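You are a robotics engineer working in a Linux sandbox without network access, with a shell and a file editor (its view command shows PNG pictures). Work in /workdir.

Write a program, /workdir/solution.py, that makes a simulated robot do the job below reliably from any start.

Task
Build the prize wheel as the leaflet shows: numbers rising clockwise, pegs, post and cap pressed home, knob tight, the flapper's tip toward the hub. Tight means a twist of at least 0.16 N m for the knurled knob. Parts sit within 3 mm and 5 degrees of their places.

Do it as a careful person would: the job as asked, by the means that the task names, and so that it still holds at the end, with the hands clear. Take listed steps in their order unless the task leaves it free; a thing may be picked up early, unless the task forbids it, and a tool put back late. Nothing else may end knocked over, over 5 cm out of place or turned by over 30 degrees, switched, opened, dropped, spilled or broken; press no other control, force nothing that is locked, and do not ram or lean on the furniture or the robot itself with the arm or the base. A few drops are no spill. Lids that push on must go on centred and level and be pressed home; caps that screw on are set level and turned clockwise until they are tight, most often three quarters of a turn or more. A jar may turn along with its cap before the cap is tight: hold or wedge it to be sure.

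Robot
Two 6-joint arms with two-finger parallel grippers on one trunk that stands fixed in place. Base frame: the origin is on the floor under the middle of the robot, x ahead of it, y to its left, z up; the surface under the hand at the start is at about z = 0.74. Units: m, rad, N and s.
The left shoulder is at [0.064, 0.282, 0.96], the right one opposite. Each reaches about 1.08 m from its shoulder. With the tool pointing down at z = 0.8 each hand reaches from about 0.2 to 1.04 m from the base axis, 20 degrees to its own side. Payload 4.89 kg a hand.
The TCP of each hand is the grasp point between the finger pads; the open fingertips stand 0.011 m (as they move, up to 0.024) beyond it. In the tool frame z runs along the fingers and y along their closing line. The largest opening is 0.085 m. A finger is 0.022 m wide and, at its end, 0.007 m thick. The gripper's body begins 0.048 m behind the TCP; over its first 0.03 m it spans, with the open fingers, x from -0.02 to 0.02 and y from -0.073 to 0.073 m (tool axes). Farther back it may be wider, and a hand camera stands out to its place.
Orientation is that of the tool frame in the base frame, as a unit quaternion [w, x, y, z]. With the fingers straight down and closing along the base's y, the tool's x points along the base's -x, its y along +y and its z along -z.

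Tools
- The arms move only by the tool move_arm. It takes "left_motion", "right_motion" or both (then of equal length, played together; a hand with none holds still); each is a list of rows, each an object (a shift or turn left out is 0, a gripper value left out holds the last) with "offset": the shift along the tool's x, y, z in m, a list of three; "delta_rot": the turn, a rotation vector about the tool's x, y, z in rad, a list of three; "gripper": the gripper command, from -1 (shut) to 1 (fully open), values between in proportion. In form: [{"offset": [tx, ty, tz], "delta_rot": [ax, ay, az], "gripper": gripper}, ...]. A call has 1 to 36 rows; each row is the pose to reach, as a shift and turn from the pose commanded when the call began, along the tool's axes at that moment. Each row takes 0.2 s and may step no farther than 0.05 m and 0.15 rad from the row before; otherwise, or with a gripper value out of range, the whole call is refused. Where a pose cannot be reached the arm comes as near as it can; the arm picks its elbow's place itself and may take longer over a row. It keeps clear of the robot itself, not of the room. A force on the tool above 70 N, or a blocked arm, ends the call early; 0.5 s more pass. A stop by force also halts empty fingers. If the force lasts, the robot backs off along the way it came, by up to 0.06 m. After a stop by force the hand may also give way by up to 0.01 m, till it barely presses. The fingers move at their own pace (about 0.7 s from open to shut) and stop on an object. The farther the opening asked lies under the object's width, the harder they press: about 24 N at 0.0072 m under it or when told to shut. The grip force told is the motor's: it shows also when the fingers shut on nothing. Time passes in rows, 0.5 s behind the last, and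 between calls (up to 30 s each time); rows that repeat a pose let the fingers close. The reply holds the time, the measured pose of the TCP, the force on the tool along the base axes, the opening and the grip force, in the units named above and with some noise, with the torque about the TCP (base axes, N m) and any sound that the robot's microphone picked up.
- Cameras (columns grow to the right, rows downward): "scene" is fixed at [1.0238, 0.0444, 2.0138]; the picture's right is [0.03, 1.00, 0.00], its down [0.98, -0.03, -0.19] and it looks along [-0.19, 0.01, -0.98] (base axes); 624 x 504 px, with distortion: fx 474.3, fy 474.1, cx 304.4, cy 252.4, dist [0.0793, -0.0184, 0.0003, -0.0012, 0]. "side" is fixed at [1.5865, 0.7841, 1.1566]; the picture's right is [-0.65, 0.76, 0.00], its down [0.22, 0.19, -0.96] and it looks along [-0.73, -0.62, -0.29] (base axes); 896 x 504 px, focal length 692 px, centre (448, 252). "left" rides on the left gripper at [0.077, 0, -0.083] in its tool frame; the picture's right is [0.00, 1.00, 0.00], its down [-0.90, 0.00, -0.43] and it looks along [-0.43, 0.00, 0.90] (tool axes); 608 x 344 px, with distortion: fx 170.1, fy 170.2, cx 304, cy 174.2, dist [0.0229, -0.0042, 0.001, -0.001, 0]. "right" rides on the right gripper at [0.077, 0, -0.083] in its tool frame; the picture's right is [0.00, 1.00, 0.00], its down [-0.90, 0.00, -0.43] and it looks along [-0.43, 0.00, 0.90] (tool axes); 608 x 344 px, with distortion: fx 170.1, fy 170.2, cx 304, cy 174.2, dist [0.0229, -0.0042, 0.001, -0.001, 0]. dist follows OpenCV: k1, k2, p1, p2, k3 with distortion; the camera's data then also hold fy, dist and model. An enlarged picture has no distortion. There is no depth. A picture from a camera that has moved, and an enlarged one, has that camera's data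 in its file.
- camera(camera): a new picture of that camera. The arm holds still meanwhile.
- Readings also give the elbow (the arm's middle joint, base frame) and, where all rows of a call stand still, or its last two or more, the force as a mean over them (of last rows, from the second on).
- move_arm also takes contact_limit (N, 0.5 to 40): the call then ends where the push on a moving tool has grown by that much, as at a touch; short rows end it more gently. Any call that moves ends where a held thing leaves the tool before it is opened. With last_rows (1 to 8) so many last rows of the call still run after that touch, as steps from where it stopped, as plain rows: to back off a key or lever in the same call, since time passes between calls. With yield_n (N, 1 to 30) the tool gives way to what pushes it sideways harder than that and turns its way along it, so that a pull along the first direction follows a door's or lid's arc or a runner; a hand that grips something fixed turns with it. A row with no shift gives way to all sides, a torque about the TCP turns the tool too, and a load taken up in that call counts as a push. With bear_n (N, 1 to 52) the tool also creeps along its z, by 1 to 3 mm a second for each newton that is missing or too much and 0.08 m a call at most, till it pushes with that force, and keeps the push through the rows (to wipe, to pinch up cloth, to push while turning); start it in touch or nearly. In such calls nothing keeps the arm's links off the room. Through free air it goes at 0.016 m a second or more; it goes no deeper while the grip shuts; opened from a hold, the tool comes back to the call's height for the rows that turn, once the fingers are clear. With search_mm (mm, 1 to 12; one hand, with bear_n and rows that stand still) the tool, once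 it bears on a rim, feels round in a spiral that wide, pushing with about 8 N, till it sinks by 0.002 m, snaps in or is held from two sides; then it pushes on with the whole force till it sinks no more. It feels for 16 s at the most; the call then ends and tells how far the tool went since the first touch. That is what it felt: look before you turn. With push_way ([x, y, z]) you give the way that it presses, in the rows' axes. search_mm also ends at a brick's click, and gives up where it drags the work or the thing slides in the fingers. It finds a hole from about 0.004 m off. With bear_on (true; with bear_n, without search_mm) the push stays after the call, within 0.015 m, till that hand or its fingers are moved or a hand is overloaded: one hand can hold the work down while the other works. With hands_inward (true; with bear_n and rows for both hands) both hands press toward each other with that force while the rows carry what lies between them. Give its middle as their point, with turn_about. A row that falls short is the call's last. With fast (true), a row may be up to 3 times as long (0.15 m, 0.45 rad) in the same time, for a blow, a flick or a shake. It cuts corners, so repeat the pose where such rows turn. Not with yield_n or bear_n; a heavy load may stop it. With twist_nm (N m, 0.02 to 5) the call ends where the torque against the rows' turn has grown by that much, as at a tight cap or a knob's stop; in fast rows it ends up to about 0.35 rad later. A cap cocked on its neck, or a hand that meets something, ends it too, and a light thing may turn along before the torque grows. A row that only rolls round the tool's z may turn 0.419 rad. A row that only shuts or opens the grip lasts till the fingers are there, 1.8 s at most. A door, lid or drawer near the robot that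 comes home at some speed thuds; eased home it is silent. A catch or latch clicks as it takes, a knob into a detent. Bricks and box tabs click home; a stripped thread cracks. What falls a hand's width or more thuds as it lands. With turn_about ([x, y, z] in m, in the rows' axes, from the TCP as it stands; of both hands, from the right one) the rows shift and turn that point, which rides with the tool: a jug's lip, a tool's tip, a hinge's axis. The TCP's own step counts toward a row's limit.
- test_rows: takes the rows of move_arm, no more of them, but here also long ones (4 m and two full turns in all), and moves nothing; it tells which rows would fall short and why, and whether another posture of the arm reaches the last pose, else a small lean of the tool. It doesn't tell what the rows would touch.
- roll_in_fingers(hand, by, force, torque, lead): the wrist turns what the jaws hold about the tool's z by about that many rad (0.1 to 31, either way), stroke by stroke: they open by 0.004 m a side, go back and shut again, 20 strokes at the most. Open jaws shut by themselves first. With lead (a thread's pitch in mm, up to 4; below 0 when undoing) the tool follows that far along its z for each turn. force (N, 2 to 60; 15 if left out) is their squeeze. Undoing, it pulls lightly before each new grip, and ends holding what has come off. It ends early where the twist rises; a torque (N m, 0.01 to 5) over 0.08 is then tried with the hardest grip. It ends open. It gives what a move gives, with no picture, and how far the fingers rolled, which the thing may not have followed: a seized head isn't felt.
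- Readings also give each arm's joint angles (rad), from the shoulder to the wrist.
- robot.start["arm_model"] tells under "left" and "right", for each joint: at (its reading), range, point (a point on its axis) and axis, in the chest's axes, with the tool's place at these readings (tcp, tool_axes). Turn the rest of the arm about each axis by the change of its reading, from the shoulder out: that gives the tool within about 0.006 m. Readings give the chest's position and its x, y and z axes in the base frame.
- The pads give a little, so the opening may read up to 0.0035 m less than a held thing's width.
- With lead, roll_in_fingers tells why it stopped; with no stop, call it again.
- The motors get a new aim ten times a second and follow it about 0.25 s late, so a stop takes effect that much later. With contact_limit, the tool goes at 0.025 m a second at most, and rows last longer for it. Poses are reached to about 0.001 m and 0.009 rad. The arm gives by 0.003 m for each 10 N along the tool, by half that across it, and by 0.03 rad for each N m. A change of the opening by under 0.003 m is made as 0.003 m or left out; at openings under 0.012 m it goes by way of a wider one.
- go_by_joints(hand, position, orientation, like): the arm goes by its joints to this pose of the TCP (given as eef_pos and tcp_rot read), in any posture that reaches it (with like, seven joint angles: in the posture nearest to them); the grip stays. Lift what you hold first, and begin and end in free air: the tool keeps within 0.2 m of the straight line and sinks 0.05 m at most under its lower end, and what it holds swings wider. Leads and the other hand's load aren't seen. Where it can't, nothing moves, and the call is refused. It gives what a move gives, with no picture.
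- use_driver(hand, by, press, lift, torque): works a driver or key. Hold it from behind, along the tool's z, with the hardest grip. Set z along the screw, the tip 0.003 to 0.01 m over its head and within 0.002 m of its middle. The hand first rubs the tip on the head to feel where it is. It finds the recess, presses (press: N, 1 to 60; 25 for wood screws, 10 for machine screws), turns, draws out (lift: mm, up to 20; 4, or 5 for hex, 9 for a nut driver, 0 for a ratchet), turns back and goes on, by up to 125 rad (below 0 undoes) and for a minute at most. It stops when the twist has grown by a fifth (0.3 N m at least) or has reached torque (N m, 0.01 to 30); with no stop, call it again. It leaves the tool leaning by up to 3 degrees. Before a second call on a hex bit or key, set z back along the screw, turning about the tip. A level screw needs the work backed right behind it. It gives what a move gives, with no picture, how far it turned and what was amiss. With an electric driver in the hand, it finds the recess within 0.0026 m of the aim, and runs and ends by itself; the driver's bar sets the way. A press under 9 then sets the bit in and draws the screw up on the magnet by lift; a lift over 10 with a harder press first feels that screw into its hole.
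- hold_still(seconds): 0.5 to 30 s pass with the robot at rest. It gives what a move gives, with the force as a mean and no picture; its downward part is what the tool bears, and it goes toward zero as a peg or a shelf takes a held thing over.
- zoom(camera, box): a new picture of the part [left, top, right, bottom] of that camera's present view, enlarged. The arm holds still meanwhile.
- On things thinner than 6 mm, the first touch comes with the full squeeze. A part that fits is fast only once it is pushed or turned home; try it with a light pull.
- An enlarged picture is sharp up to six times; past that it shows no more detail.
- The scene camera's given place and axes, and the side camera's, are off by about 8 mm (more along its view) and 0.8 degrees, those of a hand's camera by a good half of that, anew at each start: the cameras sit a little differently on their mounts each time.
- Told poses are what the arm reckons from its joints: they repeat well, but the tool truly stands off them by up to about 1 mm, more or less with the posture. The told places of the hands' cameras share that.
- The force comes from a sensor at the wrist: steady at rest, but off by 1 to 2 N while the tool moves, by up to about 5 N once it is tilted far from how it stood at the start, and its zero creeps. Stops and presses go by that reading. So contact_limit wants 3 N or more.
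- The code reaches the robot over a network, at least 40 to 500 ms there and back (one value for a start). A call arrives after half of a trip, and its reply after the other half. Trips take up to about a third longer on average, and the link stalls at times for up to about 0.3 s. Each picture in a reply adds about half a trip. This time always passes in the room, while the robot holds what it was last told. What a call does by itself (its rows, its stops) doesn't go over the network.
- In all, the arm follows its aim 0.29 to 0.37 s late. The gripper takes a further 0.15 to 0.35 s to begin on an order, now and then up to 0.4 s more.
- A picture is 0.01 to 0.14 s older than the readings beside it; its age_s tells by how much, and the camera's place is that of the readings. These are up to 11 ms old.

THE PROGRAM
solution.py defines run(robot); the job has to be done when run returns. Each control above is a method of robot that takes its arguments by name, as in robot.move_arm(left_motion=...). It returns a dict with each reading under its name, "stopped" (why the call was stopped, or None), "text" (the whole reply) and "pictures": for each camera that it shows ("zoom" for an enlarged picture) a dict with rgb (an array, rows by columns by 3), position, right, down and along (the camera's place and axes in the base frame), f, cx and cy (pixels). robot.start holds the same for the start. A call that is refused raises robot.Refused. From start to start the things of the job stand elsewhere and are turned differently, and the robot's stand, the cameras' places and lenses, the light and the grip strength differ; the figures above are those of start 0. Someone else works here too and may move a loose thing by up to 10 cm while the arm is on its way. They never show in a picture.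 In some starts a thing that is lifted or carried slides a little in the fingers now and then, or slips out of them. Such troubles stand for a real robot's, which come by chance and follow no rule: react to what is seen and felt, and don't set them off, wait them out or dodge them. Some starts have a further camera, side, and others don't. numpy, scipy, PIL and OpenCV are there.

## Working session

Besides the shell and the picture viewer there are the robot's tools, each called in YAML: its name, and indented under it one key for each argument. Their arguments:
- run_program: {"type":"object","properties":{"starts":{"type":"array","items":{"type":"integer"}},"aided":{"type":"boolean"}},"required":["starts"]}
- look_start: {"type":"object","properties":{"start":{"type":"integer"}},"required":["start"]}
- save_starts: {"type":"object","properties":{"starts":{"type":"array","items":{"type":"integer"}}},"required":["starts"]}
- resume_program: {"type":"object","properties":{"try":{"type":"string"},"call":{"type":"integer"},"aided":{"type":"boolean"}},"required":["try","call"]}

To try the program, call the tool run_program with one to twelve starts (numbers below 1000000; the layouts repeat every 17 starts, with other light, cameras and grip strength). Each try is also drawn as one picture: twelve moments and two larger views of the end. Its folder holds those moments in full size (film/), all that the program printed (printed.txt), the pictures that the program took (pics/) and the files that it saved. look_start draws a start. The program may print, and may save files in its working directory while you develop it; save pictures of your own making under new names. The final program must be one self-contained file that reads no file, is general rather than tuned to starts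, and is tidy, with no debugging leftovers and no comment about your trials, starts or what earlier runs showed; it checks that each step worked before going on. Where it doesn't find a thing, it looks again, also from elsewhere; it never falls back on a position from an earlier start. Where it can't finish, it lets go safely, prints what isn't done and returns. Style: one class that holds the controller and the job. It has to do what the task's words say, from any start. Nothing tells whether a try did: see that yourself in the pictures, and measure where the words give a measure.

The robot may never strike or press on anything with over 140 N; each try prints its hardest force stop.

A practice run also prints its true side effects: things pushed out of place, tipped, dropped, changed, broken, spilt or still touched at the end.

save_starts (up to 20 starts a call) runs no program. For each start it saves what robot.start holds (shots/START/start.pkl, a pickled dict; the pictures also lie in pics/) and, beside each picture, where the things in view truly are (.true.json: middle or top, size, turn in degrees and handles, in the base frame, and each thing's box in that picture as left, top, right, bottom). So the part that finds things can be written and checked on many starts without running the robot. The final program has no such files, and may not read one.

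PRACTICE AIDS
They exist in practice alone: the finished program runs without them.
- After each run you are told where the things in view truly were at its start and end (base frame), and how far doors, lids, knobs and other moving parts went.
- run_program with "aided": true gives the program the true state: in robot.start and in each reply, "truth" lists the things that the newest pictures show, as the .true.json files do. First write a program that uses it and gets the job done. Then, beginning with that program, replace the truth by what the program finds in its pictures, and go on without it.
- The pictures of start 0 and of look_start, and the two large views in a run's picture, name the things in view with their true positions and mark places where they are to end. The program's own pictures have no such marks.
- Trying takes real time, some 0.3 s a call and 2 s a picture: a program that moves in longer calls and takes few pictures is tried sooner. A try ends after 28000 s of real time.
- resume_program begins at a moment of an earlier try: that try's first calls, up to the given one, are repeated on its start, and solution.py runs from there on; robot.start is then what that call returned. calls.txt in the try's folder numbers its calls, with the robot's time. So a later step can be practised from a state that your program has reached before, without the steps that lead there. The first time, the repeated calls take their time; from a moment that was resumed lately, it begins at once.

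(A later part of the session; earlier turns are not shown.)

```bash
cd /workdir && cat src/h_eye.py
```

```text
    # ------------------------------------------------------------ looking

    def snap(self, camera, box=None):
        reply = self.call("zoom", camera=camera, box=[float(b) for b in box]) if box else self.call("camera", camera=camera)
        view = self.view_of(reply["pictures"]["zoom" if box else camera])
        view.pose = view.told @ self.trim[camera]
        for hand in HANDS:
            view.arms += placed(fingers(self.width(hand)) if hand == camera else HAND, self.tool(hand))
        return view

    def look(self, camera, centre, radius):
        """An enlarged view of what lies within a radius of a point."""
        lens = self.lens[camera]
        lens.pose = (self.tool(camera) @ self.mount[camera] if camera in HANDS else lens.told) @ self.trim[camera]
        around = self.project(lens, centre + radius * bevels(1))
        share = np.clip((np.ptp(around, axis=0) / lens.size).max(), 1 / 6, 1)
        corner = np.clip((around.min(0) + around.max(0) - share * lens.size) / 2, 0, (1 - share) * lens.size)
        return self.snap(camera, [*corner, *(corner + share * lens.size)])

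    def overview(self, camera):
        """A camera's whole view and enlarged parts of it."""
        size = self.lens[camera].size
        return [self.snap(camera)] + [self.snap(camera, [*corner * size, *(corner + 0.4) * size])
                                      for corner in grid((0, 0.3, 0.6), (0, 0.3, 0.6))]

    def adjust(self, camera, views, found, spread):
        """Trims a camera so that all its views show the base at one pose. found: where each shows it now."""
        start, trim, amounts = self.things["base"].T, self.trim[camera], np.zeros(12)
        for reach in (30, 6, 4, 3, 2, 2):
            T, fits = nudged(start, (amounts * spread)[:6]), []
            for view, guess in zip(views, found or [T] * len(views)):
                rows, miss, weight = self.edge_rows(view, BASE, guess, 3 if found else reach)
                axes, lever = view.pose[:3, :3], guess[:3, 3] - view.pose[:3, 3]
                by_camera = -np.c_[rows[:, :3] @ axes, (rows[:, 3:] + np.cross(lever, rows[:, :3])) @ axes]
                fits.append((np.c_[rows, by_camera] * spread, miss + rows @ twist_between(T, guess), weight * 0.3))
            rows, miss, weight = map(np.concatenate, zip(*fits))
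            amounts += self.robust_step(rows, miss, weight, amounts, reach)
            self.trim[camera], found = trim @ nudged(np.eye(4), (amounts * spread)[6:]), None
            for view in views:
                view.pose = view.told @ self.trim[camera]
        self.set_thing("base", nudged(start, (amounts * spread)[:6]))
        support = np.mean((weight > 0) & (np.abs(miss) < 1.5)) if len(miss) else 0
        self.note("adjust", camera, support, twist_between(np.eye(4), self.trim[camera]) / MM, self.things["base"].T[:3, 3])
        if support < 0.4:
            raise Trouble(f"the {camera} camera doesn't show the base clearly")

    def vantages(self, hand, centre, distance, room):
        """Roomy poses of the tool from which its camera sees a point, the easiest first."""
        tools = np.array([shift(*centre) @ turn(z=yaw) @ DOWN @ turn(x=side) @ turn(y=tilt) @ shift(-0.03, 0, -distance)
                          for yaw, side, tilt in grid(np.arange(0, 360, 20), (-15, 0, 15), (-25, -12, 0, 15)) * DEG])
        joints = self.joints_for(hand, tools)
        free = self.room(hand, tools, hand_spheres(OPEN), self.solids(), 2 * room).min(1) > room
        cost = np.abs(joints[:, 5]) + np.abs(joints[:, 3:5] - (0, np.pi / 2)).sum(1)
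        able = np.flatnonzero(free & self.in_range(joints) & (joints[:, 2] > 0.4) & (np.abs(joints[:, 5]) < 2))
        return tools[able[cost[able].argsort()]]

    def calibrate(self, hand):
        """Finds how the hand's camera truly sits, from unlike views of the base."""
        tools = self.vantages(hand, self.things["base"].T[:3, 3] + 20 * MM * UP, 0.16, 40 * MM)
        if not len(tools):
            raise Trouble(f"the {hand} hand can't look at the base")
        chosen = [0]
        for _ in range(3):
            chosen.append(np.min([norm(rotvec(inverse(tools[k]) @ tools) * (2, 2, 1)) for k in chosen], 0).argmax())
        views, found = [], []
        for k in sorted(chosen, key=lambda k: self.joints_for(hand, tools[k])[5]):
            self.travel(hand, tools[k], OPEN)
            T = self.things["base"].T
            view = self.look(hand, carry(T, np.array([25, 0, 20]) * MM), 0.13)
            view.screens = self.solids(["base"])
            T = self.match(view, BASE, T, 15 * MM if views else 45 * MM, 0.1, 12)[0]
            T, support = self.refine([view], BASE, T, np.diag([8 * MM] * 3 + [0.02] * 3), (8, 6, 4, 3, 2))
            self.note("calibrate", hand, support, T[:3, 3])
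            if support > 0.4:
                views.append(view)
                found.append(T)
                self.set_thing("base", shift(*T[:2, 3], TABLE) @ turn(z=heading(T)))
        if len(views) < 3:
            raise Trouble(f"the {hand} camera doesn't find the base")
        self.adjust(hand, views, found, np.array([0.02, 0.02, 0, 0, 0, 0.1] + [5 * MM] * 3 + [0.01] * 3))

    def get_bearings(self):
        """Charts the table and brings all cameras into agreement about the base."""
        self.trim = dict.fromkeys(self.lens, np.eye(4))
        self.park()
        self.chart_things(self.overview("scene"), list(KINDS))
        for hand in HANDS:
            if "base" not in self.things:
                self.chart_things(self.overview(hand), self.missing(KINDS))
        if "base" not in self.things:
            raise Trouble("the base isn't to be seen")
        seen = self.things["base"].T
        for hand in HANDS:
            self.calibrate(hand)
        self.park()
        close = self.look("scene", carry(seen, np.array([25, 0, 20]) * MM), 0.13)
        close.screens = self.solids(["base"])
        seen = self.match(close, BASE, seen, 25 * MM, 0.1, 12)[0]
        seen = self.refine([close], BASE, seen, np.diag([0.01, 0.01, 0.03, 0, 0, 0.05]), (8, 6, 4, 3, 2))[0]
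        self.adjust("scene", [close], [seen], np.array([0] * 6 + [8 * MM, 8 * MM, 25 * MM] + [0.015] * 3))
        self.table = self.chart_things(self.overview("scene"), [name for name in KINDS if name != "base"]).limits
        self.seek()

    def missing(self, names):
        return [name for name in names if name not in self.things]

    def survey(self):
        """Finds the work and all loose parts anew."""
        self.park()
        self.find_work()
        if "leaflet" in self.things:
            self.locate(self.look("scene", self.middle("leaflet"), 0.3), "leaflet", 15 * MM)
        views = self.overview("scene")
        self.chart_things(views, [name for name in ("rack", *SEATS) if not self.fitted(name)], self.ghosts)
        self.seek()
        if all(name not in self.things or self.fitted(name) for name in self.due()):
            self.chart_things(views, self.missing(self.due())[:1], self.ghosts, lenience=0.45)

    def find_work(self):
        """Follows the base, with all that is on it, if it has been pushed away."""
        top = "wheel" if self.fitted("wheel") else "base"
        T = self.things[top].T
        view = self.look("scene", T[:3, 3], 0.24)
        view.screens = self.solids([top])
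        found, support = self.match(view, KINDS[top].body, T, 0.11, steps=25)
        self.note("work", top, support, found)
        if support > 0.5 and norm((found - T)[:2, 3]) > 5 * MM:
            self.set_thing("base", shift(*(found - T)[:2, 3]) @ self.things["base"].T)
            view.screens = self.solids(["base"])
            self.set_thing("base", self.match(view, BASE, self.things["base"].T, 3 * MM, np.pi)[0])

    def look_down(self, centre, distance):
        """Brings the handier hand's camera over a point. Returns the hand, or None if none gets there."""
        for hand in sorted(HANDS, key=lambda hand: norm(self.tool(hand)[:3, 3] - centre)):
            tools = self.vantages(hand, centre, distance, 25 * MM)
            if len(tools):
                self.travel(hand, tools[self.chance.integers(min(len(tools), 1 + 8 * self.doubt))], OPEN)
                return hand
        return None

    def seek(self):
        """Looks for missing things with the hand cameras: from afar, from around the base, and in their seats."""
        base = self.things["base"].T
        for spot in (*HANDS, *carry(base, np.c_[polar(0.2, np.arange(4) * 90 * DEG), np.zeros(4)])):
            if self.missing(KINDS):
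                self.note("seek", self.missing(KINDS), spot)
                hand = spot if isinstance(spot, str) else self.look_down(spot, 0.2)
                if hand:
                    self.chart_things(self.overview(hand), self.missing(KINDS))
        for name in self.missing(self.due()):
            host, seats = self.seats(name)
            for seat in seats[::len(ROUND) if len(seats) >= len(ROUND) else 1]:
                hand = name not in self.things and self.look_down((self.things[host].T @ seat)[:3, 3], 0.12)
                if hand:
                    self.measure_seat(hand, name)
                    self.set_thing(name, self.things[host].T @ seat, seat)
                    if not self.sighted(hand, name, 0.65):
                        self.forget(name)

    def locate(self, view, name, slide):
        """Measures a thing that stands near its recorded pose. Returns whether the view shows it there."""
        thing, body = self.things[name], KINDS[name].body
        view.screens = self.solids([name])
        guesses = [(thing.sort, thing.T)]
        if thing.seat is None and (name in PEGS or len(self.sorts(name)) > 1):
            spot = thing.T @ inverse(thing.sort.rest)
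            spot[2, 3] = TABLE
            guesses += [(sort, spot @ spin @ sort.rest) for sort in self.sorts(name)
                        for spin in spins(4 if name in PEGS else sort.turns)]
        T, support = self.best_fit(view, body, [
            self.match(view, body, guess, slide, 0 if sort.turns == 1 or name == "rack" else 2.5 / sort.turns)
            for sort, guess in guesses])
        if name == "wheel":
            T = self.wheel_turn(view, T)
        self.note("locate", name, support, T, view)
        if support > 0.55:
            self.move_thing(name, T)
        return support > 0.55

    def wheel_turn(self, view, T):
        """The wheel's pose, turned so that ribs, segments and holes lie as the view shows them."""
        riders = [name for name in SEGMENTS + PEGS if self.fitted(name)]
        view.screens = self.solids(["wheel", *riders])
        face = joined(RIBS, MOUTHS, *[moved(KINDS[name].body, self.things[name].seat) for name in riders])
        spin = np.diag([0.5 * MM, 0.5 * MM, 0, 0, 0, 0.02])
        for _ in range(2):
            T = self.sweep(view, face, T, grid(*[[0]] * 5, span(30 * DEG, 0.5 * DEG)), 1.5)[0]
            T = T @ turn(z=self.sectors_off(view, T) * 60 * DEG)
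        T = self.refine([view], face, T, spin, (4, 3, 2))[0]
        return self.refine([view], shape([WHEEL.edges, MOUTHS.edges], WHEEL.cones, WHEEL.solids + face.solids), T, spin, (4, 3, 2))[0]

    def sectors_off(self, view, T):
        """By how many sectors the wheel is turned against T, as the segments' colours tell."""
        if not self.fitted(SEGMENTS[0]):
            return 0
        first = self.things[SEGMENTS[0]].seat @ shift(z=11 * MM)
        spots = np.array([carry(T @ spin @ first, grid((-18, 0, 18), (-18, 18), [0]) * MM) for spin in spins(6)])
        pixels = self.project(view, spots)
        shown = (pixels > 0).all(-1) & (pixels < view.size).all(-1)
        shown &= ~hidden(view.arms + view.screens, spots.reshape(-1, 3), view.pose[:3, 3]).reshape(shown.shape)
        if shown.any(1).sum() < 3:
            return 0
        hues = (np.log(self.sample(view.rgb, pixels)) @ TONE_PLANES.T)[shown][:, 1:] / GAMMA
        colours = np.array([COLOURS[KINDS[name if self.fitted(name) else "wheel"].colour][0][1:] for name in SEGMENTS])
        misses = [hues - colours[(k - np.nonzero(shown)[0]) % 6] for k in range(6)]
        return int(np.argmin([norm(miss - np.median(miss, 0)).mean() + 0.04 * (k > 0) for k, miss in enumerate(misses)]))

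    def middle(self, name):
        return carry(self.things[name].T, KINDS[name].corners.mean(0))

    def measure(self, hand, name):
        """Measures a loose part and the things next to it."""
        sort, centre = KINDS[name], self.middle(name)
        view = self.look(hand, centre, sort.radius + 25 * MM)
        if not self.locate(view, name, 14 * MM):
            self.ghosts.append(self.things[name].T[:3, 3])
            raise Trouble(f"the {name} isn't where it was")
        for other, thing in list(self.things.items()):
            near = gaps(thing.solids, centre[None], np.array([sort.radius]), 1.0)[0] < 25 * MM
            if near and other != name and thing.seat is None and other not in ("base", "leaflet", "post"):
                self.locate(view, other, 7 * MM)

    def measure_work(self, hand):
        """Measures where the base stands and how the wheel is turned on it."""
        base, top = self.things["base"].T, "wheel" if self.fitted("wheel") else "base"
        if not self.locate(self.look(hand, carry(base, np.array([20, 0, 30]) * MM), 0.125), top, 8 * MM):
            raise Trouble(f"the {top} isn't where it was")
        T = self.things[top].T
        off = (T - base)[:2, 3]
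        if top == "wheel" and norm(off) > WHEEL_PLAY:
            self.set_thing("base", shift(*off - WHEEL_PLAY * unit(off)) @ base)
            self.move_thing("wheel", T)

    def measure_seat(self, hand, name):
        """Measures the place that a part goes to. The held wheel hides its own."""
        if name != "wheel":
            self.measure_work(hand)
        if name == "post":
            base, arm = self.things["base"].T, shift(SOCKET * MM)
            self.locate(self.look(hand, carry(base @ arm, 15 * MM * UP), 35 * MM), "base", 4 * MM)
            socket = (self.things["base"].T @ arm)[:3, 3]
            self.set_thing("base", shift(*socket) @ turn(z=np.arctan2(*(socket - base[:3, 3])[1::-1])) @ inverse(arm))
        elif SEATS[name][0] == "post":
            self.locate(self.look(hand, self.middle("post"), 40 * MM), "post", 3 * MM)

    def fit_load(self, view, tool):
        """The held part's pose. It may have slid or swung between the pads since it was last seen."""
        body, T = KINDS[self.held.name].body, tool @ self.held.grip
        axes, pivot = tool[:3, :3].T, carry(tool, np.array([0, 0, fingertip(self.held.width) - 5 * MM]))
        moves = np.block([[axes, 0 * axes], [np.cross(axes, T[:3, 3] - pivot), axes]])
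        blur = max(0.6 * MM * view.f / norm(pivot - view.pose[:3, 3]), 1.5)
        if self.held.name == "flapper":  # it is held by its round boss
            T = self.sweep(view, body, T, np.outer(span(0.4, 0.02), np.r_[0, 0, 0, T[:3, 2]]), 2 * blur)[0]
        fits = [(doubt, *self.refine([view], body, guess, moves * freedom)) for doubt, twists, freedom in SLIPS
                for guess in self.sweep(view, body, T, twists @ moves, blur)]
        vague = min(20 * MM / KINDS[self.held.name].radius, 1)  # a small part shows less of how it leans
        return max(fits, key=lambda fit: fit[2] - vague * fit[0] - 15 * norm((fit[1] - T)[:3, 3]))[1:]

    def measure_load(self):
        """Measures how the held part sits in the fingers."""
        hand, name = self.held.hand, self.held.name
        tool = self.tool(hand)
        view = self.look(hand, self.middle(name), 0.7 * KINDS[name].radius + 14 * MM)
        T, support = self.fit_load(view, tool)
        self.note("load", name, support, T, view, twist_between(self.held.grip, inverse(tool) @ T) / MM)
        if support < 0.6:
            raise Trouble(f"the {name} doesn't sit in the fingers as it should")
        self.held.grip = inverse(tool) @ T
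        self.set_thing(name, T)

    def sighted(self, hand, name, least):
        """Looks whether a part lies at its seat. A segment that lies awry there counts as loose again."""
        sort, T = KINDS[name], self.things[name].T
        view = self.look(hand, self.middle(name), sort.radius + 14 * MM)
        view.screens = self.solids([name])
        if name == "flapper":
            found, support = self.match(view, sort.body, T, 2 * MM, np.pi, 2)
        elif FITTINGS[name].home is None:
            found, support = self.match(view, sort.body, T, 6 * MM, 0.1 * (name in SEGMENTS))
        else:
            aside = span(2 * MM, 1 * MM)
            shifts = grid(aside, aside, np.arange(0, FITTINGS[name].entry, 0.5 * MM), [0], [0], [0])
            freedom = np.diag([1 * MM] * 3 + [0.03, 0.03, 0])
            found, support = self.best_fit(view, sort.body, [self.refine([view], sort.body, guess, freedom, (8, 6, 4, 3, 2))
                                                             for guess in self.sweep(view, sort.body, T, shifts, 3.0)])
        off = twist_between(T, found)
        self.note("inspect", name, support, found, view, twist_between(np.eye(4), inverse(T) @ found) / MM)
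        if support > least and name == "flapper":
            self.move_thing(name, T @ turn(z=off[5]))
        elif support > least and name in SEGMENTS and (norm(off[:2]) > 2 * MM or abs(off[5]) > 2.5 * DEG):
            self.set_thing(name, found)
        return support > least

    def review(self, names):
        """Takes a clear look at fitted parts. Those that aren't there count as missing."""
        hand = self.look_down(np.mean([self.middle(name) for name in names], 0), 0.12)
        if hand:
            self.measure_work(hand)
        for name in names:
            if not hand or not self.sighted(hand, name, 0.5):
                self.forget(name)

    def inspect(self, hand, name):
        """Makes sure that a part that was let go is at its seat."""
        self.measure_work(hand)
        if name != "wheel" and not self.sighted(hand, name, 0.6):
            self.review([name])
        if name not in self.things:
            raise Trouble(f"the {name} isn't in its seat")
```

```bash
cd /workdir && cat src/i_job.py src/z_dev.py build.py
```

```text
    # ------------------------------------------------------------ handling

    def opening(self, hand, tool, width, solids):
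        """The widest useful opening around a part for which the fingers have room."""
        for spare in np.array([20, 14, 10, 8]) * MM:
            if self.room(hand, tool[None], hand_spheres(width + spare), solids).min() > 2.5 * MM:
                return width + spare
        return width + 6 * MM

    @staticmethod
    def alike(name, T, like):
        """Of the poses that are all the same as T for a round part, the one nearest to like."""
        return T @ turn(z=heading(inverse(T) @ like)) if KINDS[name].turns == 1 or name in PEGS else T

    def lift(self, hand, height=HOVER):
        self.relax(hand)
        self.go(hand, shift(z=height) @ self.tool(hand), pace=0.5)

    def descend(self, hand, tool, width, name):
        """Brings the open fingers down around a thing."""
        over = max(s.corners[:, 2].max() for s in self.things[name].solids) - tool[2, 3] + fingertip(width)
        self.go(hand, shift(z=max(over, 10 * MM) + 6 * MM) @ tool, width)
        self.slide(hand, tool, contact_limit=6)
        self.note("at grasp", twist_between(tool, self.tool(hand)) / MM, self.force(hand))
        if self.tool(hand)[2, 3] > tool[2, 3] + 2.5 * MM:
            raise Trouble(f"the fingers met something at the {name}")
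        self.relax(hand)

    def take(self, move):
        """Looks at a part from above, grips it and lifts it. Returns False if it lies otherwise than planned."""
        hand, name, hold, sort = move.hand, move.name, move.hold, self.things[move.name].sort
        self.travel(hand, shift(z=HOVER + sort.rest[2, 3]) @ move.part @ hold.tool, hold.span + 20 * MM)
        self.measure(hand, name)
        part = self.alike(name, self.things[name].T, move.part)
        tool, solids = part @ hold.tool, self.solids([name])
        if norm(twist_between(move.part, part)[3:]) > 0.5 or np.isinf(self.effort(hand, tool[None], hold.span + 6 * MM, solids)):
            return False
        self.descend(hand, tool, self.opening(hand, tool, hold.span, solids), name)
        self.grip(hand, 0)
        self.note("grip", self.width(hand), hold.width, self.force(hand))
        if not hold.width - 4 * MM < self.width(hand) < hold.span + 2 * MM:
            raise Trouble(f"the fingers missed the {name}")
        grip = inverse(self.tool(hand)) @ tool @ inverse(hold.square)
        grip[1, 3] = inverse(hold.square)[1, 3]
        self.held = Record(hand=hand, name=name, grip=grip, width=hold.width, rest=sort.rest)
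        if self.fitted("wheel"):
            self.draw_out(hand)
        self.lift(hand)
        return True

    def draw_out(self, hand):
        """Draws the held part out from under the wheel, if it reaches under its rim."""
        points = carry(self.tool(hand), self.load_spheres()[:, :3]) - self.things["wheel"].T[:3, 3]
        depth = KINDS["wheel"].radius + 3 * MM - norm(points[points[:, 2] < 0, :2]).min(initial=1)
        if depth > 0:
            self.lift(hand, 5 * MM)
            self.go(hand, shift(*1.2 * depth * unit(points.mean(0)[:2])) @ self.tool(hand), pace=0.5)

    def let_go(self):
        """Opens the fingers and lifts them off."""
        hand, name = self.held.hand, self.held.name
        self.relax(hand)
        self.held = None
        self.grip(hand, self.opening(hand, self.tool(hand), self.width(hand) + 1.5 * MM, self.solids([name])))
        self.lift(hand)

    def height_over(self, place):
        return self.things[self.held.name].T[2, 3] - place[2, 3]

    def set_down(self, place):
        """Lays the held part on a free place of the table."""
        hand, name, planned = self.held.hand, self.held.name, place @ inverse(self.held.grip)
        self.travel(hand, shift(z=25 * MM) @ planned)
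        self.slide(hand, shift(z=-6 * MM) @ planned, contact_limit=4)
        self.note("laid", name, self.height_over(place) / MM)
        self.let_go()
        self.set_thing(name, place)

    def lay_aside(self):
        """Lays the held part down wherever the hand can do so best."""
        hand, name = self.held.hand, self.held.name
        places = np.vstack([shift(*spot, TABLE) @ spins(12) @ self.held.rest for spot in self.free_spots(name)])
        costs = self.effort(hand, places @ inverse(self.held.grip), self.held.width + 8 * MM, self.solids([name]))
        self.set_down(places[costs.argmin()])

    def bear(self, hand, force, tools=None, **options):
        """Bears straight down with a force, in one place or along a way."""
        self.move(hand, tools or [self.tool(hand)] * 6, bear_n=force, push_way=(-self.tool(hand)[2, :3]).tolist(), **options)

    def drag(self, move):
        """Pulls a part over the table with the shut fingertips."""
        hand, name, before = move.hand, move.name, self.middle(move.name)
        self.travel(hand, shift(z=HOVER) @ move.tool, OPEN / 2)
        self.measure(hand, name)
        tool = shift(*self.middle(name) - before) @ move.tool
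        self.go(hand, shift(z=CLOSE) @ tool, 0)
        if not self.slide(hand, shift(z=-5 * MM) @ tool, contact_limit=4):
            raise Trouble(f"the fingertips missed the {name}")
        self.bear(hand, 4)
        self.bear(hand, 4, list(self.line(self.tool(hand), move.step @ self.tool(hand))[::2]))
        self.set_thing(name, move.step @ self.things[name].T)
        self.lift(hand)
        self.survey()

    def goal_for(self, place, planned):
        """The tool's pose that brings the held part to a place, near to the planned pose of the tool."""
        return self.alike(self.held.name, place, planned @ self.held.grip) @ inverse(self.held.grip)

    def rocked(self, name, place):
        """A peg's place as it leans when the wheel rocks under the push on its rim."""
        if name not in PEGS:
            return place
        axis = np.cross(UP, unit((place - self.things["wheel"].T)[:3, 3]))
        return nudged(place @ shift(z=10 * MM), np.r_[0, 0, 0, axis * 2 * DEG]) @ shift(z=-10 * MM)

    def insert(self, place, planned, search):
        """Lowers the held part into a place, with a last look at it just before it can meet a rim.
        Returns whether it went in."""
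        hand, name, fitting = self.held.hand, self.held.name, FITTINGS[self.held.name]
        self.slide(hand, shift(z=fitting.entry + 8 * MM) @ self.goal_for(place, planned), contact_limit=5)
        self.measure_load()
        goal = self.goal_for(place, planned)
        if not self.possible(hand, goal, self.held.width, self.solids([name])):
            raise Trouble(f"the {name} has slid too far in the fingers")
        over, end = shift(z=fitting.entry + 5 * MM) @ goal, shift(z=fitting.lowest) @ goal
        self.follow(hand, [*self.line(self.tool(hand), over), *self.line(over, end)], contact_limit=5)
        self.note("down", name, self.height_over(place) / MM, self.force(hand), twist_between(goal, self.tool(hand)) / MM)
        if search and self.height_over(place) > fitting.within:
            self.bear(hand, 8, search_mm=4)
            self.relax(hand)
            self.slide(hand, shift(z=min(fitting.lowest - self.height_over(place), 0)) @ self.tool(hand), contact_limit=5)
            self.note("searched", name, self.height_over(place) / MM, self.force(hand), twist_between(goal, self.tool(hand)) / MM)
        return -6.5 * MM < self.height_over(place) < fitting.within

    def fit(self, move):
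        """Brings the held part into its seat, lets it go and checks it there."""
        hand, name, host = move.hand, move.name, SEATS[move.name][0]
        eye = (move.seat @ move.hold.tool @ self.mount[hand])[2, 3] - move.seat[2, 3]
        above = shift(z=max(FITTINGS[name].entry + 30 * MM, 75 * MM - eye))
        self.focus = name
        self.home.discard(name)
        for attempt in range(3):
            self.travel(hand, above @ self.things[host].T @ move.seat @ move.hold.tool)
            self.measure_seat(hand, name)
            place = self.things[host].T @ move.seat
            if self.insert(self.rocked(name, place), place @ move.hold.tool, attempt > 0):
                self.let_go()
                seat = self.alike(name, move.seat, np.eye(4))
                self.set_thing(name, self.things[host].T @ seat, seat)
                self.inspect(hand, name)
                return
            self.lift(hand, above[2, 3] - self.height_over(place))
        raise Trouble(f"the {name} doesn't go into its seat")

    def handiest(self, name, tools, width, angles=(0,)):
        """Of the tool's poses in a fitted thing's frame, the one that serves best while the thing, or the
        wheel that carries it, turns by the angles. Returns the effort, the hand and the pose."""
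        T = self.things[name].T
        axle = self.things["wheel"].T if name in PEGS else T
        ways = np.array([axle @ turn(z=angle) @ inverse(axle) @ T for angle in angles])[:, None] @ tools
        options = []
        for hand in HANDS:
            joints = self.joints_for(hand, ways)
            costs = self.effort(hand, ways.reshape(-1, 4, 4), width, self.solids([name, *PEGS])).reshape(len(ways), -1).max(0)
            costs += 0.1 * np.abs(joints[0] - self.joints_for(hand, self.tool(hand))).sum(1)
            costs[(np.abs(np.diff(joints[..., 5], axis=0)) > 1).any(0)] = np.inf
            options.append((costs.min(), hand, tools[costs.argmin()]))
        return min(options, key=lambda option: option[0])

    def reach_for(self, name, tools, width, angles=(0,)):
        """Brings the handier hand over a fitted thing. Returns it and its best pose in the thing's frame."""
        cost, hand, tool = self.handiest(name, tools, width, angles)
        if np.isinf(cost):
            raise Trouble(f"no hand can get at the {name}")
        above = shift(z=40 * MM) @ self.things[name].T @ tool
        self.travel(hand, above, width)
        self.inspect(hand, name)
        self.travel(hand, above, width)
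        return hand, tool

    def spin(self, name, angle):
        """Turns the wheel on its axle or the flapper on its pin."""
        handle = HANDLES[name if name == "flapper" else "peg" if self.fitted("cover") else "hub"]
        shares, width = np.linspace(0, 1, int(abs(angle) / (8 * DEG)) + 2), handle.width + 8 * MM
        goal = self.things[name].T @ turn(z=angle)
        hand, tool = self.reach_for(name, handle.tools, width, angle * shares)
        start = self.things[name].T
        angle += wrap(heading(inverse(start) @ goal) - angle)
        self.descend(hand, start @ tool, width, name)
        self.grip(hand, handle.width - 3 * MM)
        self.follow(hand, [start @ turn(z=angle * share) @ tool for share in shares], pace=0.7)
        self.note("turned", self.force(hand), self.reading[hand + "_ft_torque"])
        self.grip(hand, width)
        self.move_thing(name, start @ turn(z=angle))
        self.lift(hand)
        self.inspect(hand, name)

    def tighten(self):
        """Screws the knob down till it is tight."""
        handle = HANDLES["knob"]
        hand, tool = self.reach_for("knob", handle.tools, handle.width + 8 * MM, span(0.9, 0.45))
        tool = self.things["knob"].T @ tool
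        self.slide(hand, shift(z=28 * MM) @ tool)
        for _ in range(6):
            self.slide(hand, tool, contact_limit=6)
            reply = self.call("roll_in_fingers", hand=hand, by=17, lead=THREAD_LEAD, torque=TIGHT, force=30)
            self.note("rolled", twist_between(tool, self.tool(hand)) / MM, self.force(hand))
            if reply["stopped"]:
                self.lift(hand)
                return
        raise Trouble("the knob doesn't get tight")

    def secure(self, name):
        """Presses or screws a part home. It is home once it snaps, or if it ends low enough under the fingertips."""
        tops = ROUND @ shift(z=KINDS[name].corners[:, 2].max()) @ DOWN @ shift(z=-fingertip(0))
        if name == "knob":
            self.tighten()
        elif name in PEGS and self.handiest(name, tops, 0)[0] > 2 * TURN_COST:
            angles = np.array([-90, -60, -30, 30, 60, 90]) * DEG
            self.spin("wheel", min(angles, key=lambda angle: self.handiest(name, tops, 0, [angle])[0] + 0.1 * abs(angle)))
        hand, tool = self.reach_for(name, tops, 0)
        tool, self.focus = self.things[name].T @ tool, name
        self.go(hand, shift(z=14 * MM) @ tool)
        if not self.slide(hand, shift(z=-10 * MM) @ tool, contact_limit=5):
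            self.forget(name)
            raise Trouble(f"the fingertips missed the {name}")
        self.note("touched", name, twist_between(tool, self.tool(hand)) / MM, self.force(hand))
        for force, reach in [(6, 0)] if name == "knob" else PUSHES:
            self.move(hand, [shift(*self.force(hand) * GIVE * (1, 1, 0)) @ self.tool(hand)])
            strokes = [shift(*reach * at) @ self.tool(hand) for at in WIGGLE if reach]
            self.bear(hand, force, [self.tool(hand)] * 3 + strokes + [self.tool(hand)] * 3)
            self.note("pressed", name, force, name in self.home, twist_between(tool, self.tool(hand)) / MM, self.force(hand))
            if name in self.home:
                break
        if self.tool(hand)[2, 3] - tool[2, 3] < FITTINGS[name].home:
            self.home.add(name)
        self.lift(hand, 40 * MM)
        self.inspect(hand, name)
        if name not in self.home:
            raise Trouble(f"the {name} doesn't go home")

    # ------------------------------------------------------------ the job

    def advance(self, names):
        """Makes the next move toward fitting the easiest of some alike parts."""
        if self.missing(names) == names:
            raise Trouble(f"the {names[0]} isn't to be seen")
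        move = self.choose([name for name in names if name in self.things])
        self.note("plan", move)
        if hasattr(move, "step"):
            self.drag(move)
        elif getattr(move, "turn", 0):
            self.spin("wheel", move.turn)
        elif not self.take(move):
            return
        elif hasattr(move, "place"):
            self.set_down(move.place)
        else:
            self.fit(move)

    def turn_due(self, name):
        """How far the wheel has to turn for its blue segment to face the post, or the flapper for its tip
        to face the hub."""
        T, goal = (self.things[SEGMENTS[4]].T, 0) if name == "wheel" else (self.things[name].T, np.pi)
        return wrap(goal - heading(inverse(self.things["base"].T) @ T))

    def undone(self):
        return [name for name in sum(STEPS, []) if not self.fitted(name) or not (FITTINGS[name].home is None or name in self.home)]

    def due(self):
        """The parts that the leaflet's first open step still asks for."""
        return next(filter(None, ([name for name in names if name in self.undone()] for names in STEPS)), [])

    def next_move(self):
        """Does the next thing of the leaflet's first open step."""
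        if self.table is None:
            self.get_bearings()
        if self.due() == ["cover"]:
            self.review(SEGMENTS)
        due = self.due()
        loose = [name for name in due if not self.fitted(name)]
        if self.fitted("flapper") and abs(self.turn_due("flapper")) > 2.5 * DEG:
            self.spin("flapper", self.turn_due("flapper"))
        elif loose in (["cover"], ["flapper"]) and abs(self.turn_due("wheel")) > 5 * DEG:
            self.spin("wheel", np.clip(self.turn_due("wheel"), -120 * DEG, 120 * DEG))
        elif loose:
            self.advance(loose)
        else:
            self.secure(due[0])
        if due and not self.due():
            self.review(["flapper"])

    def finished(self):
        return not self.undone() and abs(self.turn_due("flapper")) <= 2.5 * DEG

    def clear_hands(self):
        """Gets the hands empty and away from all things."""
        for hand in HANDS:
            if self.tool(hand)[2, 3] < TABLE + 0.14:
                if not self.held and self.reading[hand + "_finger_force"] > 2:
                    self.grip(hand, self.width(hand) + 8 * MM)
                self.relax(hand)
                self.go(hand, self.arm_at(hand, self.column(hand, self.tool(hand), TABLE + 0.15))[0], pace=0.5)
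        if self.held:
            self.lay_aside()
        self.park()

    def build(self):
        """Works through the leaflet. After a setback it clears the hands and takes stock."""
        self.rise()
        troubled, moves, fewest = False, 0, np.inf
        while not self.finished() and self.doubt < MOST_SETBACKS and moves < MOST_MOVES:
            try:
                if troubled:
                    self.clear_hands()
                    if self.table is not None:
                        self.survey()
                troubled, moves = False, moves + 1
                self.checkpoint()
                self.next_move()
            except Trouble as trouble:
                print(f"Setback: {trouble}.")
                troubled, self.doubt = True, self.doubt + 1
            left = len(self.undone()) + sum(not self.fitted(name) for name in SEATS)
            if left < fewest:
                self.doubt, self.ghosts, moves, fewest = 0, [], 0, left
        try:
            self.clear_hands()
        except Trouble as trouble:
            print(f"The hands aren't clear: {trouble}.")
        print("The prize wheel is built." if self.finished() else f"Not done: {', '.join(self.undone()) or 'aiming the flapper'}.")


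def run(robot):
    WheelBuilder(robot).build()


# ======== development hooks (not part of the final program)
import base64, pickle, time, traceback, zlib
np.set_printoptions(precision=2, suppress=True, linewidth=200)
STATE = None
STOP = None


class Dev(WheelBuilder):
    calls = 0
    shots = 0
    truth = {}

    def call(self, control, **arguments):
        self.calls += 1
        reply = super().call(control, **arguments)
        if reply.get("stopped"):
            print("   stop:", str(reply["stopped"])[:110])
        if reply.get("heard"):
            print("[%d] heard" % self.calls, reply["heard"], self.focus)
        if reply.get("truth"):
            self.truth = reply["truth"]
        return reply

    def rise(self):
        if not STATE:
            super().rise()

    def note(self, *args):
        out, T = [], None
        for a in args:
            if isinstance(a, np.ndarray) and a.shape == (4, 4):
                T = a
                out.append("(%.1f %.1f %.1f h%.1f t%.1f)" % (*(a[:3, 3] * 1000 - (0, 0, 740)), heading(a) / DEG, np.arccos(min(a[2, 2], 1)) / DEG))
            elif isinstance(a, Record) and hasattr(a, "rgb"):
                im = np.clip(np.maximum(a.rgb, 0) ** (1 / GAMMA) * 255 - 14, 0, 255).astype(np.uint8)[:, :, ::-1].copy()
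                for p in self.seen_edges(a, KINDS[args[1]].body, T)[1]:
                    cv2.circle(im, (int(p[0] * 16), int(p[1] * 16)), 10, (255, 0, 255), -1, cv2.LINE_AA, 4)
                self.shots += 1
                tag = "v%03d_%s_%s" % (self.shots, args[0], args[1].replace(" ", ""))
                cv2.imwrite(tag + ".jpg", im)
                keep = {**vars(a), "rgb": a.rgb.astype(np.float16)}
                pickle.dump((keep, args[1], T, {n: (t.T, t.seat) for n, t in self.things.items()}, self.held and vars(self.held), {h: self.tool(h) for h in HANDS}), open(tag + ".pkl", "wb"))
                out.append("v%03d" % self.shots)
            elif isinstance(a, Record) and hasattr(a, "step"):
                out.append("%s %s DRAG %s cost %.1f" % (a.name, a.hand, a.step[:2, 3], a.cost))
            elif isinstance(a, Record):
                out.append("%s %s %s tilt %d w%.0f cost %.1f turn %d %s" % (a.name, a.hand, "rough" * a.hold.rough, round(a.hold.tilt / DEG), a.hold.width / MM, a.cost, round(getattr(a, "turn", 0) / DEG), a.place[:2, 3] if hasattr(a, "place") else ""))
            elif isinstance(a, float):
                out.append("%.4g" % a)
            elif isinstance(a, np.ndarray) and args[0] in ('calibrate', 'adjust') and a.shape == (3,):
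                out.append(str(a * 1000))
            else:
                out.append(str(a))
        if args[0] != "find":
            print("[%d %.0fs]" % (self.calls, self.reading["time"]), *out)

    def checkpoint(self):
        keep = {k: v for k, v in vars(self).items() if k not in ("robot", "lens")}
        keep["reading"] = {k: v for k, v in self.reading.items() if k != "pictures"}
        keep["things"] = {n: (t.T, t.seat) for n, t in self.things.items()}
        keep["lens"] = {c: Record(**{**vars(v), "rgb": None}) for c, v in self.lens.items()}
        pickle.dump(keep, open("state%04d.pkl" % self.calls, "wb"))
        print("== checkpoint", self.calls, "real %.0f" % (time.time() - BEGAN))
        if STOP and self.fitted(STOP):
            raise KeyboardInterrupt


def run(robot):
    global BEGAN
    BEGAN = time.time()
    if STATE:
        job = Dev.__new__(Dev)
        vars(job).update(pickle.loads(zlib.decompress(base64.b64decode(STATE))))
        job.robot, things, job.things = robot, job.things, {}
        for name, (T, seat) in things.items():
            job.set_thing(name, T, seat)
        job.reading.update(robot.start)
    else:
        job = Dev(robot)
    try:
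        job.build()
    except KeyboardInterrupt:
        pass
    except Exception:
        print(traceback.format_exc()[-700:])
    print("real %.0f s, %d calls" % (time.time() - BEGAN, job.calls))
    print("\n" * 1900)
"""python3 build.py [final] [state=FILE] [stop=NAME] [extra=FILE]"""
import sys,glob,re,base64,zlib
opt=dict(a.split('=') if '=' in a else (a,1) for a in sys.argv[1:])
src=''.join(open(f).read() for f in sorted(glob.glob('/workdir/src/[a-y]_*.py')))
if 'final' in opt:
    src=''.join(l for l in src.splitlines(True) if not re.match(r'\s*self\.(note|checkpoint)\(',l))
else:
    dev=open('/workdir/src/z_dev.py').read()
    if 'state' in opt: dev=dev.replace('STATE = None','STATE = %r'%base64.b64encode(zlib.compress(open(opt['state'],'rb').read())).decode())
    if 'stop' in opt: dev=dev.replace('STOP = None','STOP = %r'%opt['stop'])
    src+=dev
    if 'extra' in opt: src+=open(opt['extra']).read()
open('/workdir/solution.py','w').write(src)
compile(src,'solution.py','exec')
print(len(src.splitlines()),'lines')
```

```bash
cd /workdir && cat offl.py ed.py view/j11.py view/j10.py view/j8.py view/i0.py; cat view/dropper.py
```

```text
import pickle,time,sys,glob
from mont import mont
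exec(''.join(open(f).read() for f in sorted(glob.glob('/workdir/src/[a-y]_*.py'))))
class V(WheelBuilder):
    def __init__(self): self.things={}; self.notes=[]; self.held=None; self.doubt=0; self.table=None; self.chance=np.random.default_rng(0)
    def note(self,*a): self.notes.append(a)
np.set_printoptions(precision=3,suppress=True,linewidth=160)
def to8(im): return np.clip(np.maximum(im,0)**(1/GAMMA)*255-14,0,255).astype(np.uint8)[:,:,::-1].copy()
def replay(f):
    keep,name,T,things,held,tools=pickle.load(open(f,'rb'))
    v=Record(**keep); v.rgb=v.rgb.astype(np.float32)
    S=V()
    for n,(t,seat) in things.items(): S.set_thing(n,t,seat)
    S.held=held and Record(**held); S.tools=tools
    return S,v,name,T
def draw(S,v,body,T,im=None,col=(255,0,255)):
    if im is None: im=to8(v.rgb)
    for p in S.seen_edges(v,body,T)[1]: cv2.circle(im,(int(p[0]*16),int(p[1]*16)),10,col,-1,cv2.LINE_AA,4)
    return im
def state(f):
    S=V(); d=pickle.load(open(f,'rb')); things=d.pop('things'); vars(S).update(d)
    for n,(T,seat) in things.items(): S.set_thing(n,T,seat)
    return S
def put(S,hand,T):
    S.reading[hand+'_eef_pos']=T[:3,3]; S.reading[hand+'_tcp_rot']=np.roll(Rotation.from_matrix(T[:3,:3]).as_quat(),1)
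import json,os
def overviews(run):
    """[(camera, [pictures])] of each overview that a run took"""
    fs=sorted(glob.glob(f'runs/{run}/pics/*.json'),key=lambda f:int(os.path.basename(f).split('_')[0])); out=[]
    for k,f in enumerate(fs):
        n,c=os.path.basename(f)[:-5].split('_')
        if int(n)>0 and c!='zoom': out.append((c,fs[k:k+10]))
    return out
def views_of(S,cam,fs):
    vs=[]
    for f in fs:
        d=json.load(open(f)); d['rgb']=cv2.imread(f[:-5]+'.png')[:,:,::-1]
        v=S.view_of(d); v.pose=v.told@S.trim[cam]
        if cam=='scene': v.arms=[x for h in HANDS for x in placed(HAND,PARKED[h])]
        else: v.arms=placed(fingers(OPEN),v.told@inverse(S.mount[cam]))
        vs.append(v)
    return vs
def chart_image(S,chart,z=2):
    im=np.clip(np.exp(chart.tones@np.linalg.inv(TONE_PLANES).T)*150,0,255).astype(np.uint8)[:,:,::-1].copy()
    im=cv2.resize(im,None,fx=z,fy=z,interpolation=cv2.INTER_CUBIC); eye=chart.views[0].pose[:3,3]
    for n,th in S.things.items():
        p,_=outline_of(KINDS[n].body,carry(inverse(th.T),eye)); p=carry(th.T,p); r=p-eye
        q=(eye[:2]+r[:,:2]*(eye[2]-CHART_LEVEL)/-r[:,2:]-CHART_CORNER)/CELL*z+0.5
        for a in q[::2]: cv2.circle(im,(int(a[1]*16),int(a[0]*16)),10,(255,0,255),-1,cv2.LINE_AA,4)
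    return im
import re
def sub(f,a,b):
    f='/workdir/src/'+f; s=open(f).read(); assert s.count(a)==1,(f,s.count(a),a); open(f,'w').write(s.replace(a,b))
def swap(f,name,new):
    f='/workdir/src/'+f; s=open(f).read()
    m=re.search(r'    def %s\(.*?(?=\n    def |\n    @static|\n    # ---|\n\ndef |\Z)'%name,s,re.S); assert m,name
    open(f,'w').write(s[:m.start()]+new.lstrip('\n')+('\n' if m.end()==len(s) else '')+s[m.end():])
from i0 import *
ims=[]; keep={}
for d in sorted(glob.glob('runs/02[789]*')+glob.glob('runs/03[02]*')+glob.glob('runs/020*')):
    run=d[5:]
    fs=sorted(glob.glob(d+'/state*.pkl'))
    S=state(fs[1]); 
    if S.table is None: continue
    ov=[o for o in overviews(run) if o[0]=='scene']
    if len(ov)<2: continue
    views=views_of(S,'scene',ov[1][1])
    got=[]
    old=S.largest
    S.largest=lambda m:(got.append(m),old(m))[1]
    S.table=None
    ch=S.chart(views)
    keep[run]=(np.packbits(old(got[0])),np.packbits(got[0]>0),S.things['base'].T[:2,3])
    if np.diff(ch.limits,axis=0)[0,0]>0.88 and len(ims)<9:
        im=np.uint8(60*got[0]+140*old(got[0]))[:,:,None].repeat(3,2).copy()
        a,b=np.int32((ch.limits-CHART_CORNER)/CELL); cv2.rectangle(im,tuple(a[::-1].tolist()),tuple(b[::-1].tolist()),(0,0,255),2)
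        cv2.putText(im,run,(5,30),0,1,(0,255,0),2); ims.append(cv2.resize(im,None,fx=0.6,fy=0.6,interpolation=cv2.INTER_AREA))
pickle.dump(keep,open('view/bare.pkl','wb'))
while len(ims)%3: ims.append(0*ims[0])
cv2.imwrite('view/m.png',np.vstack([np.hstack(ims[k:k+3]) for k in range(0,len(ims),3)]))
from i0 import *
fs=sorted(glob.glob('runs/032_start0/v0[12]*locate_post.pkl'))[1:]+sorted(glob.glob('runs/032_start3/v02*locate_post.pkl'))+sorted(glob.glob('runs/032_start2/v0[1-5]*locate_post.pkl'))
sort=FALLEN['post'][0]
def match4(S,view,body,T,slide,swing,steps=8,n=4):
    scale = view.f / norm(T[:3, 3] - view.pose[:3, 3])
    step = max(slide / steps, 1.5 / scale)
    angles = span(swing, step / norm(body.edges[:, :3]).max())
    twists = grid(span(slide, step), span(slide, step), [0], [0], [0], angles)
    freedom = np.diag([4 * MM, 4 * MM, 0.3 * MM, 0, 0, 0.1 if swing else 0])
    return [S.refine([view], body, G, freedom, (int(1.5 * step * scale) + 1, 4, 3, 2, 2)) for G in S.sweep(view, body, T, twists, max(0.7 * step * scale, 1.2))[:n]]
ims=[]
for f in fs:
    S,v,name,T=replay(f)
    th=S.things['post']
    if th.T[2,3]>TABLE+0.012: continue
    spot=th.T@inverse(th.sort.rest); spot[2,3]=TABLE
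    t0=time.time()
    a=[x for spin in spins(24) for x in match4(S,v,POST,spot@spin@sort.rest,14*MM,0.1,n=1)]
    A=S.best_fit(v,POST,a)
    P=A[0]@inverse(sort.rest)
    b=[x for spin in spins(2) for x in match4(S,v,POST,P@spin@sort.rest,5*MM,0.1,steps=10)]
    B=S.best_fit(v,POST,b)
    rev=max(s for X,s in b if X[:3,2]@B[0][:3,2]<0)
    print(f[5:23],'%.2f -> %.2f rev %.2f'%(A[1],B[1],rev),'%.1fs'%(time.time()-t0))
    im=draw(S,v,POST,A[0],col=(0,255,255)); im=draw(S,v,POST,B[0],im); cv2.putText(im,f[14:20]+' %.2f'%B[1],(5,20),0,0.7,(0,255,0),2); ims.append(cv2.resize(im,None,fx=0.65,fy=0.65,interpolation=cv2.INTER_AREA))
while len(ims)%4: ims.append(0*ims[0])
cv2.imwrite('view/m.png',np.vstack([np.hstack(ims[k:k+4]) for k in range(0,len(ims),4)]))
from i0 import *
for r in (71,74,77,80):
    f=f'runs/030_start{r}/set_small.pkl'
    S,views,truth=load_set(f)
    S.doubt=1; S.due=lambda: ['post','knob','cap','flapper']
    S.chart_things(views['scene'],['post','knob','cap','flapper'])
    print(r)
    for n in S.due():
        ns=sorted([(a[3]+0.5*a[2],a[2],a[4]) for a in S.notes if a[1]==n],key=lambda a:-a[0])
        print('  ',n,n in S.things,' | '.join('%.2f m%.2f (%.0f %.0f) zz%.0f h%.0f'%(s,m,*T[:2,3]/MM,T[2,2],np.arctan2(T[1,2],T[0,2])/DEG if n!='flapper' else heading(T)/DEG) for s,m,T in ns[:5]))
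import sys,re; sys.path.insert(0,'/workdir')
from offl import *
def load_set(f):
    keep,things,table,truth=pickle.load(open(f,'rb'))
    S=V(); S.table=table
    for n,(t,seat) in things.items(): S.set_thing(n,t,seat)
    views={k:[Record(**{**v,'rgb':v['rgb'].astype(np.float32)}) for v in vs] for k,vs in keep.items()}
    return S,views,truth


STEPS[:] = [["knob"], ["post"], ["flapper"], ["cap"]]


class Dropper(Dev):
    budget = dict(knob=2, post=2, flapper=3, cap=5)

    def throw(self):
        rng, hand, name = self.rng, self.held.hand, self.held.name
        spots = self.free_spots(name)
        for _ in range(400):
            spot = spots[rng.integers(len(spots))]
            way = polar(1, rng.random() * 7)
            lean = polar(rng.uniform(0.3, 1.0), rng.random() * 7)
            goal = shift(*spot, TABLE + 0.06 + 0.04 * rng.random()) @ turn(*lean) @ turn(z=rng.normal() * 0.6) @ shift(*-self.middle(name)) @ self.tool(hand)
            tools = np.array([shift(*way * k * 0.015) @ goal for k in range(-4, 3)])
            if self.effort(hand, tools, 0.07, self.solids([name])).max() < 1.5:
                break
        self.travel(hand, tools[0])
        width, self.held = self.width(hand), None
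        self.forget(name)
        rows = self.rows(hand, list(tools[1:]) + [tools[-1]])
        for row in rows[1:]:
            row["gripper"] = float(np.clip(2 * (width + 0.02) / OPEN - 1, -1, 1))
        self.call("move_arm", **{hand + "_motion": rows})
        print("thrown", name, spot, way)
        self.doubt, self.ghosts = 0, []
        raise Trouble("test release")

    def fit(self, move):
        if not hasattr(self, "rng"):
            self.rng = np.random.default_rng(int(self.things["base"].T[0, 3] * 1e6))
        tipped = self.held.rest[2, 2] < 0.5
        if self.budget[move.name] > 0 and not (tipped and self.budget[move.name] < 2):
            self.budget[move.name] -= 1
            self.measure_load()
            self.throw()
        super().fit(move)

    def turn_due(self, name):
        return 0.0 if name == "wheel" else super().turn_due(name)

    def secure(self, name):
        if name == "knob":
            self.home.add(name)
        else:
            super().secure(name)

    def missing(self, names):
        return [n for n in super().missing(names) if n in self.due() or self.table is None]


Dev = Dropper
```

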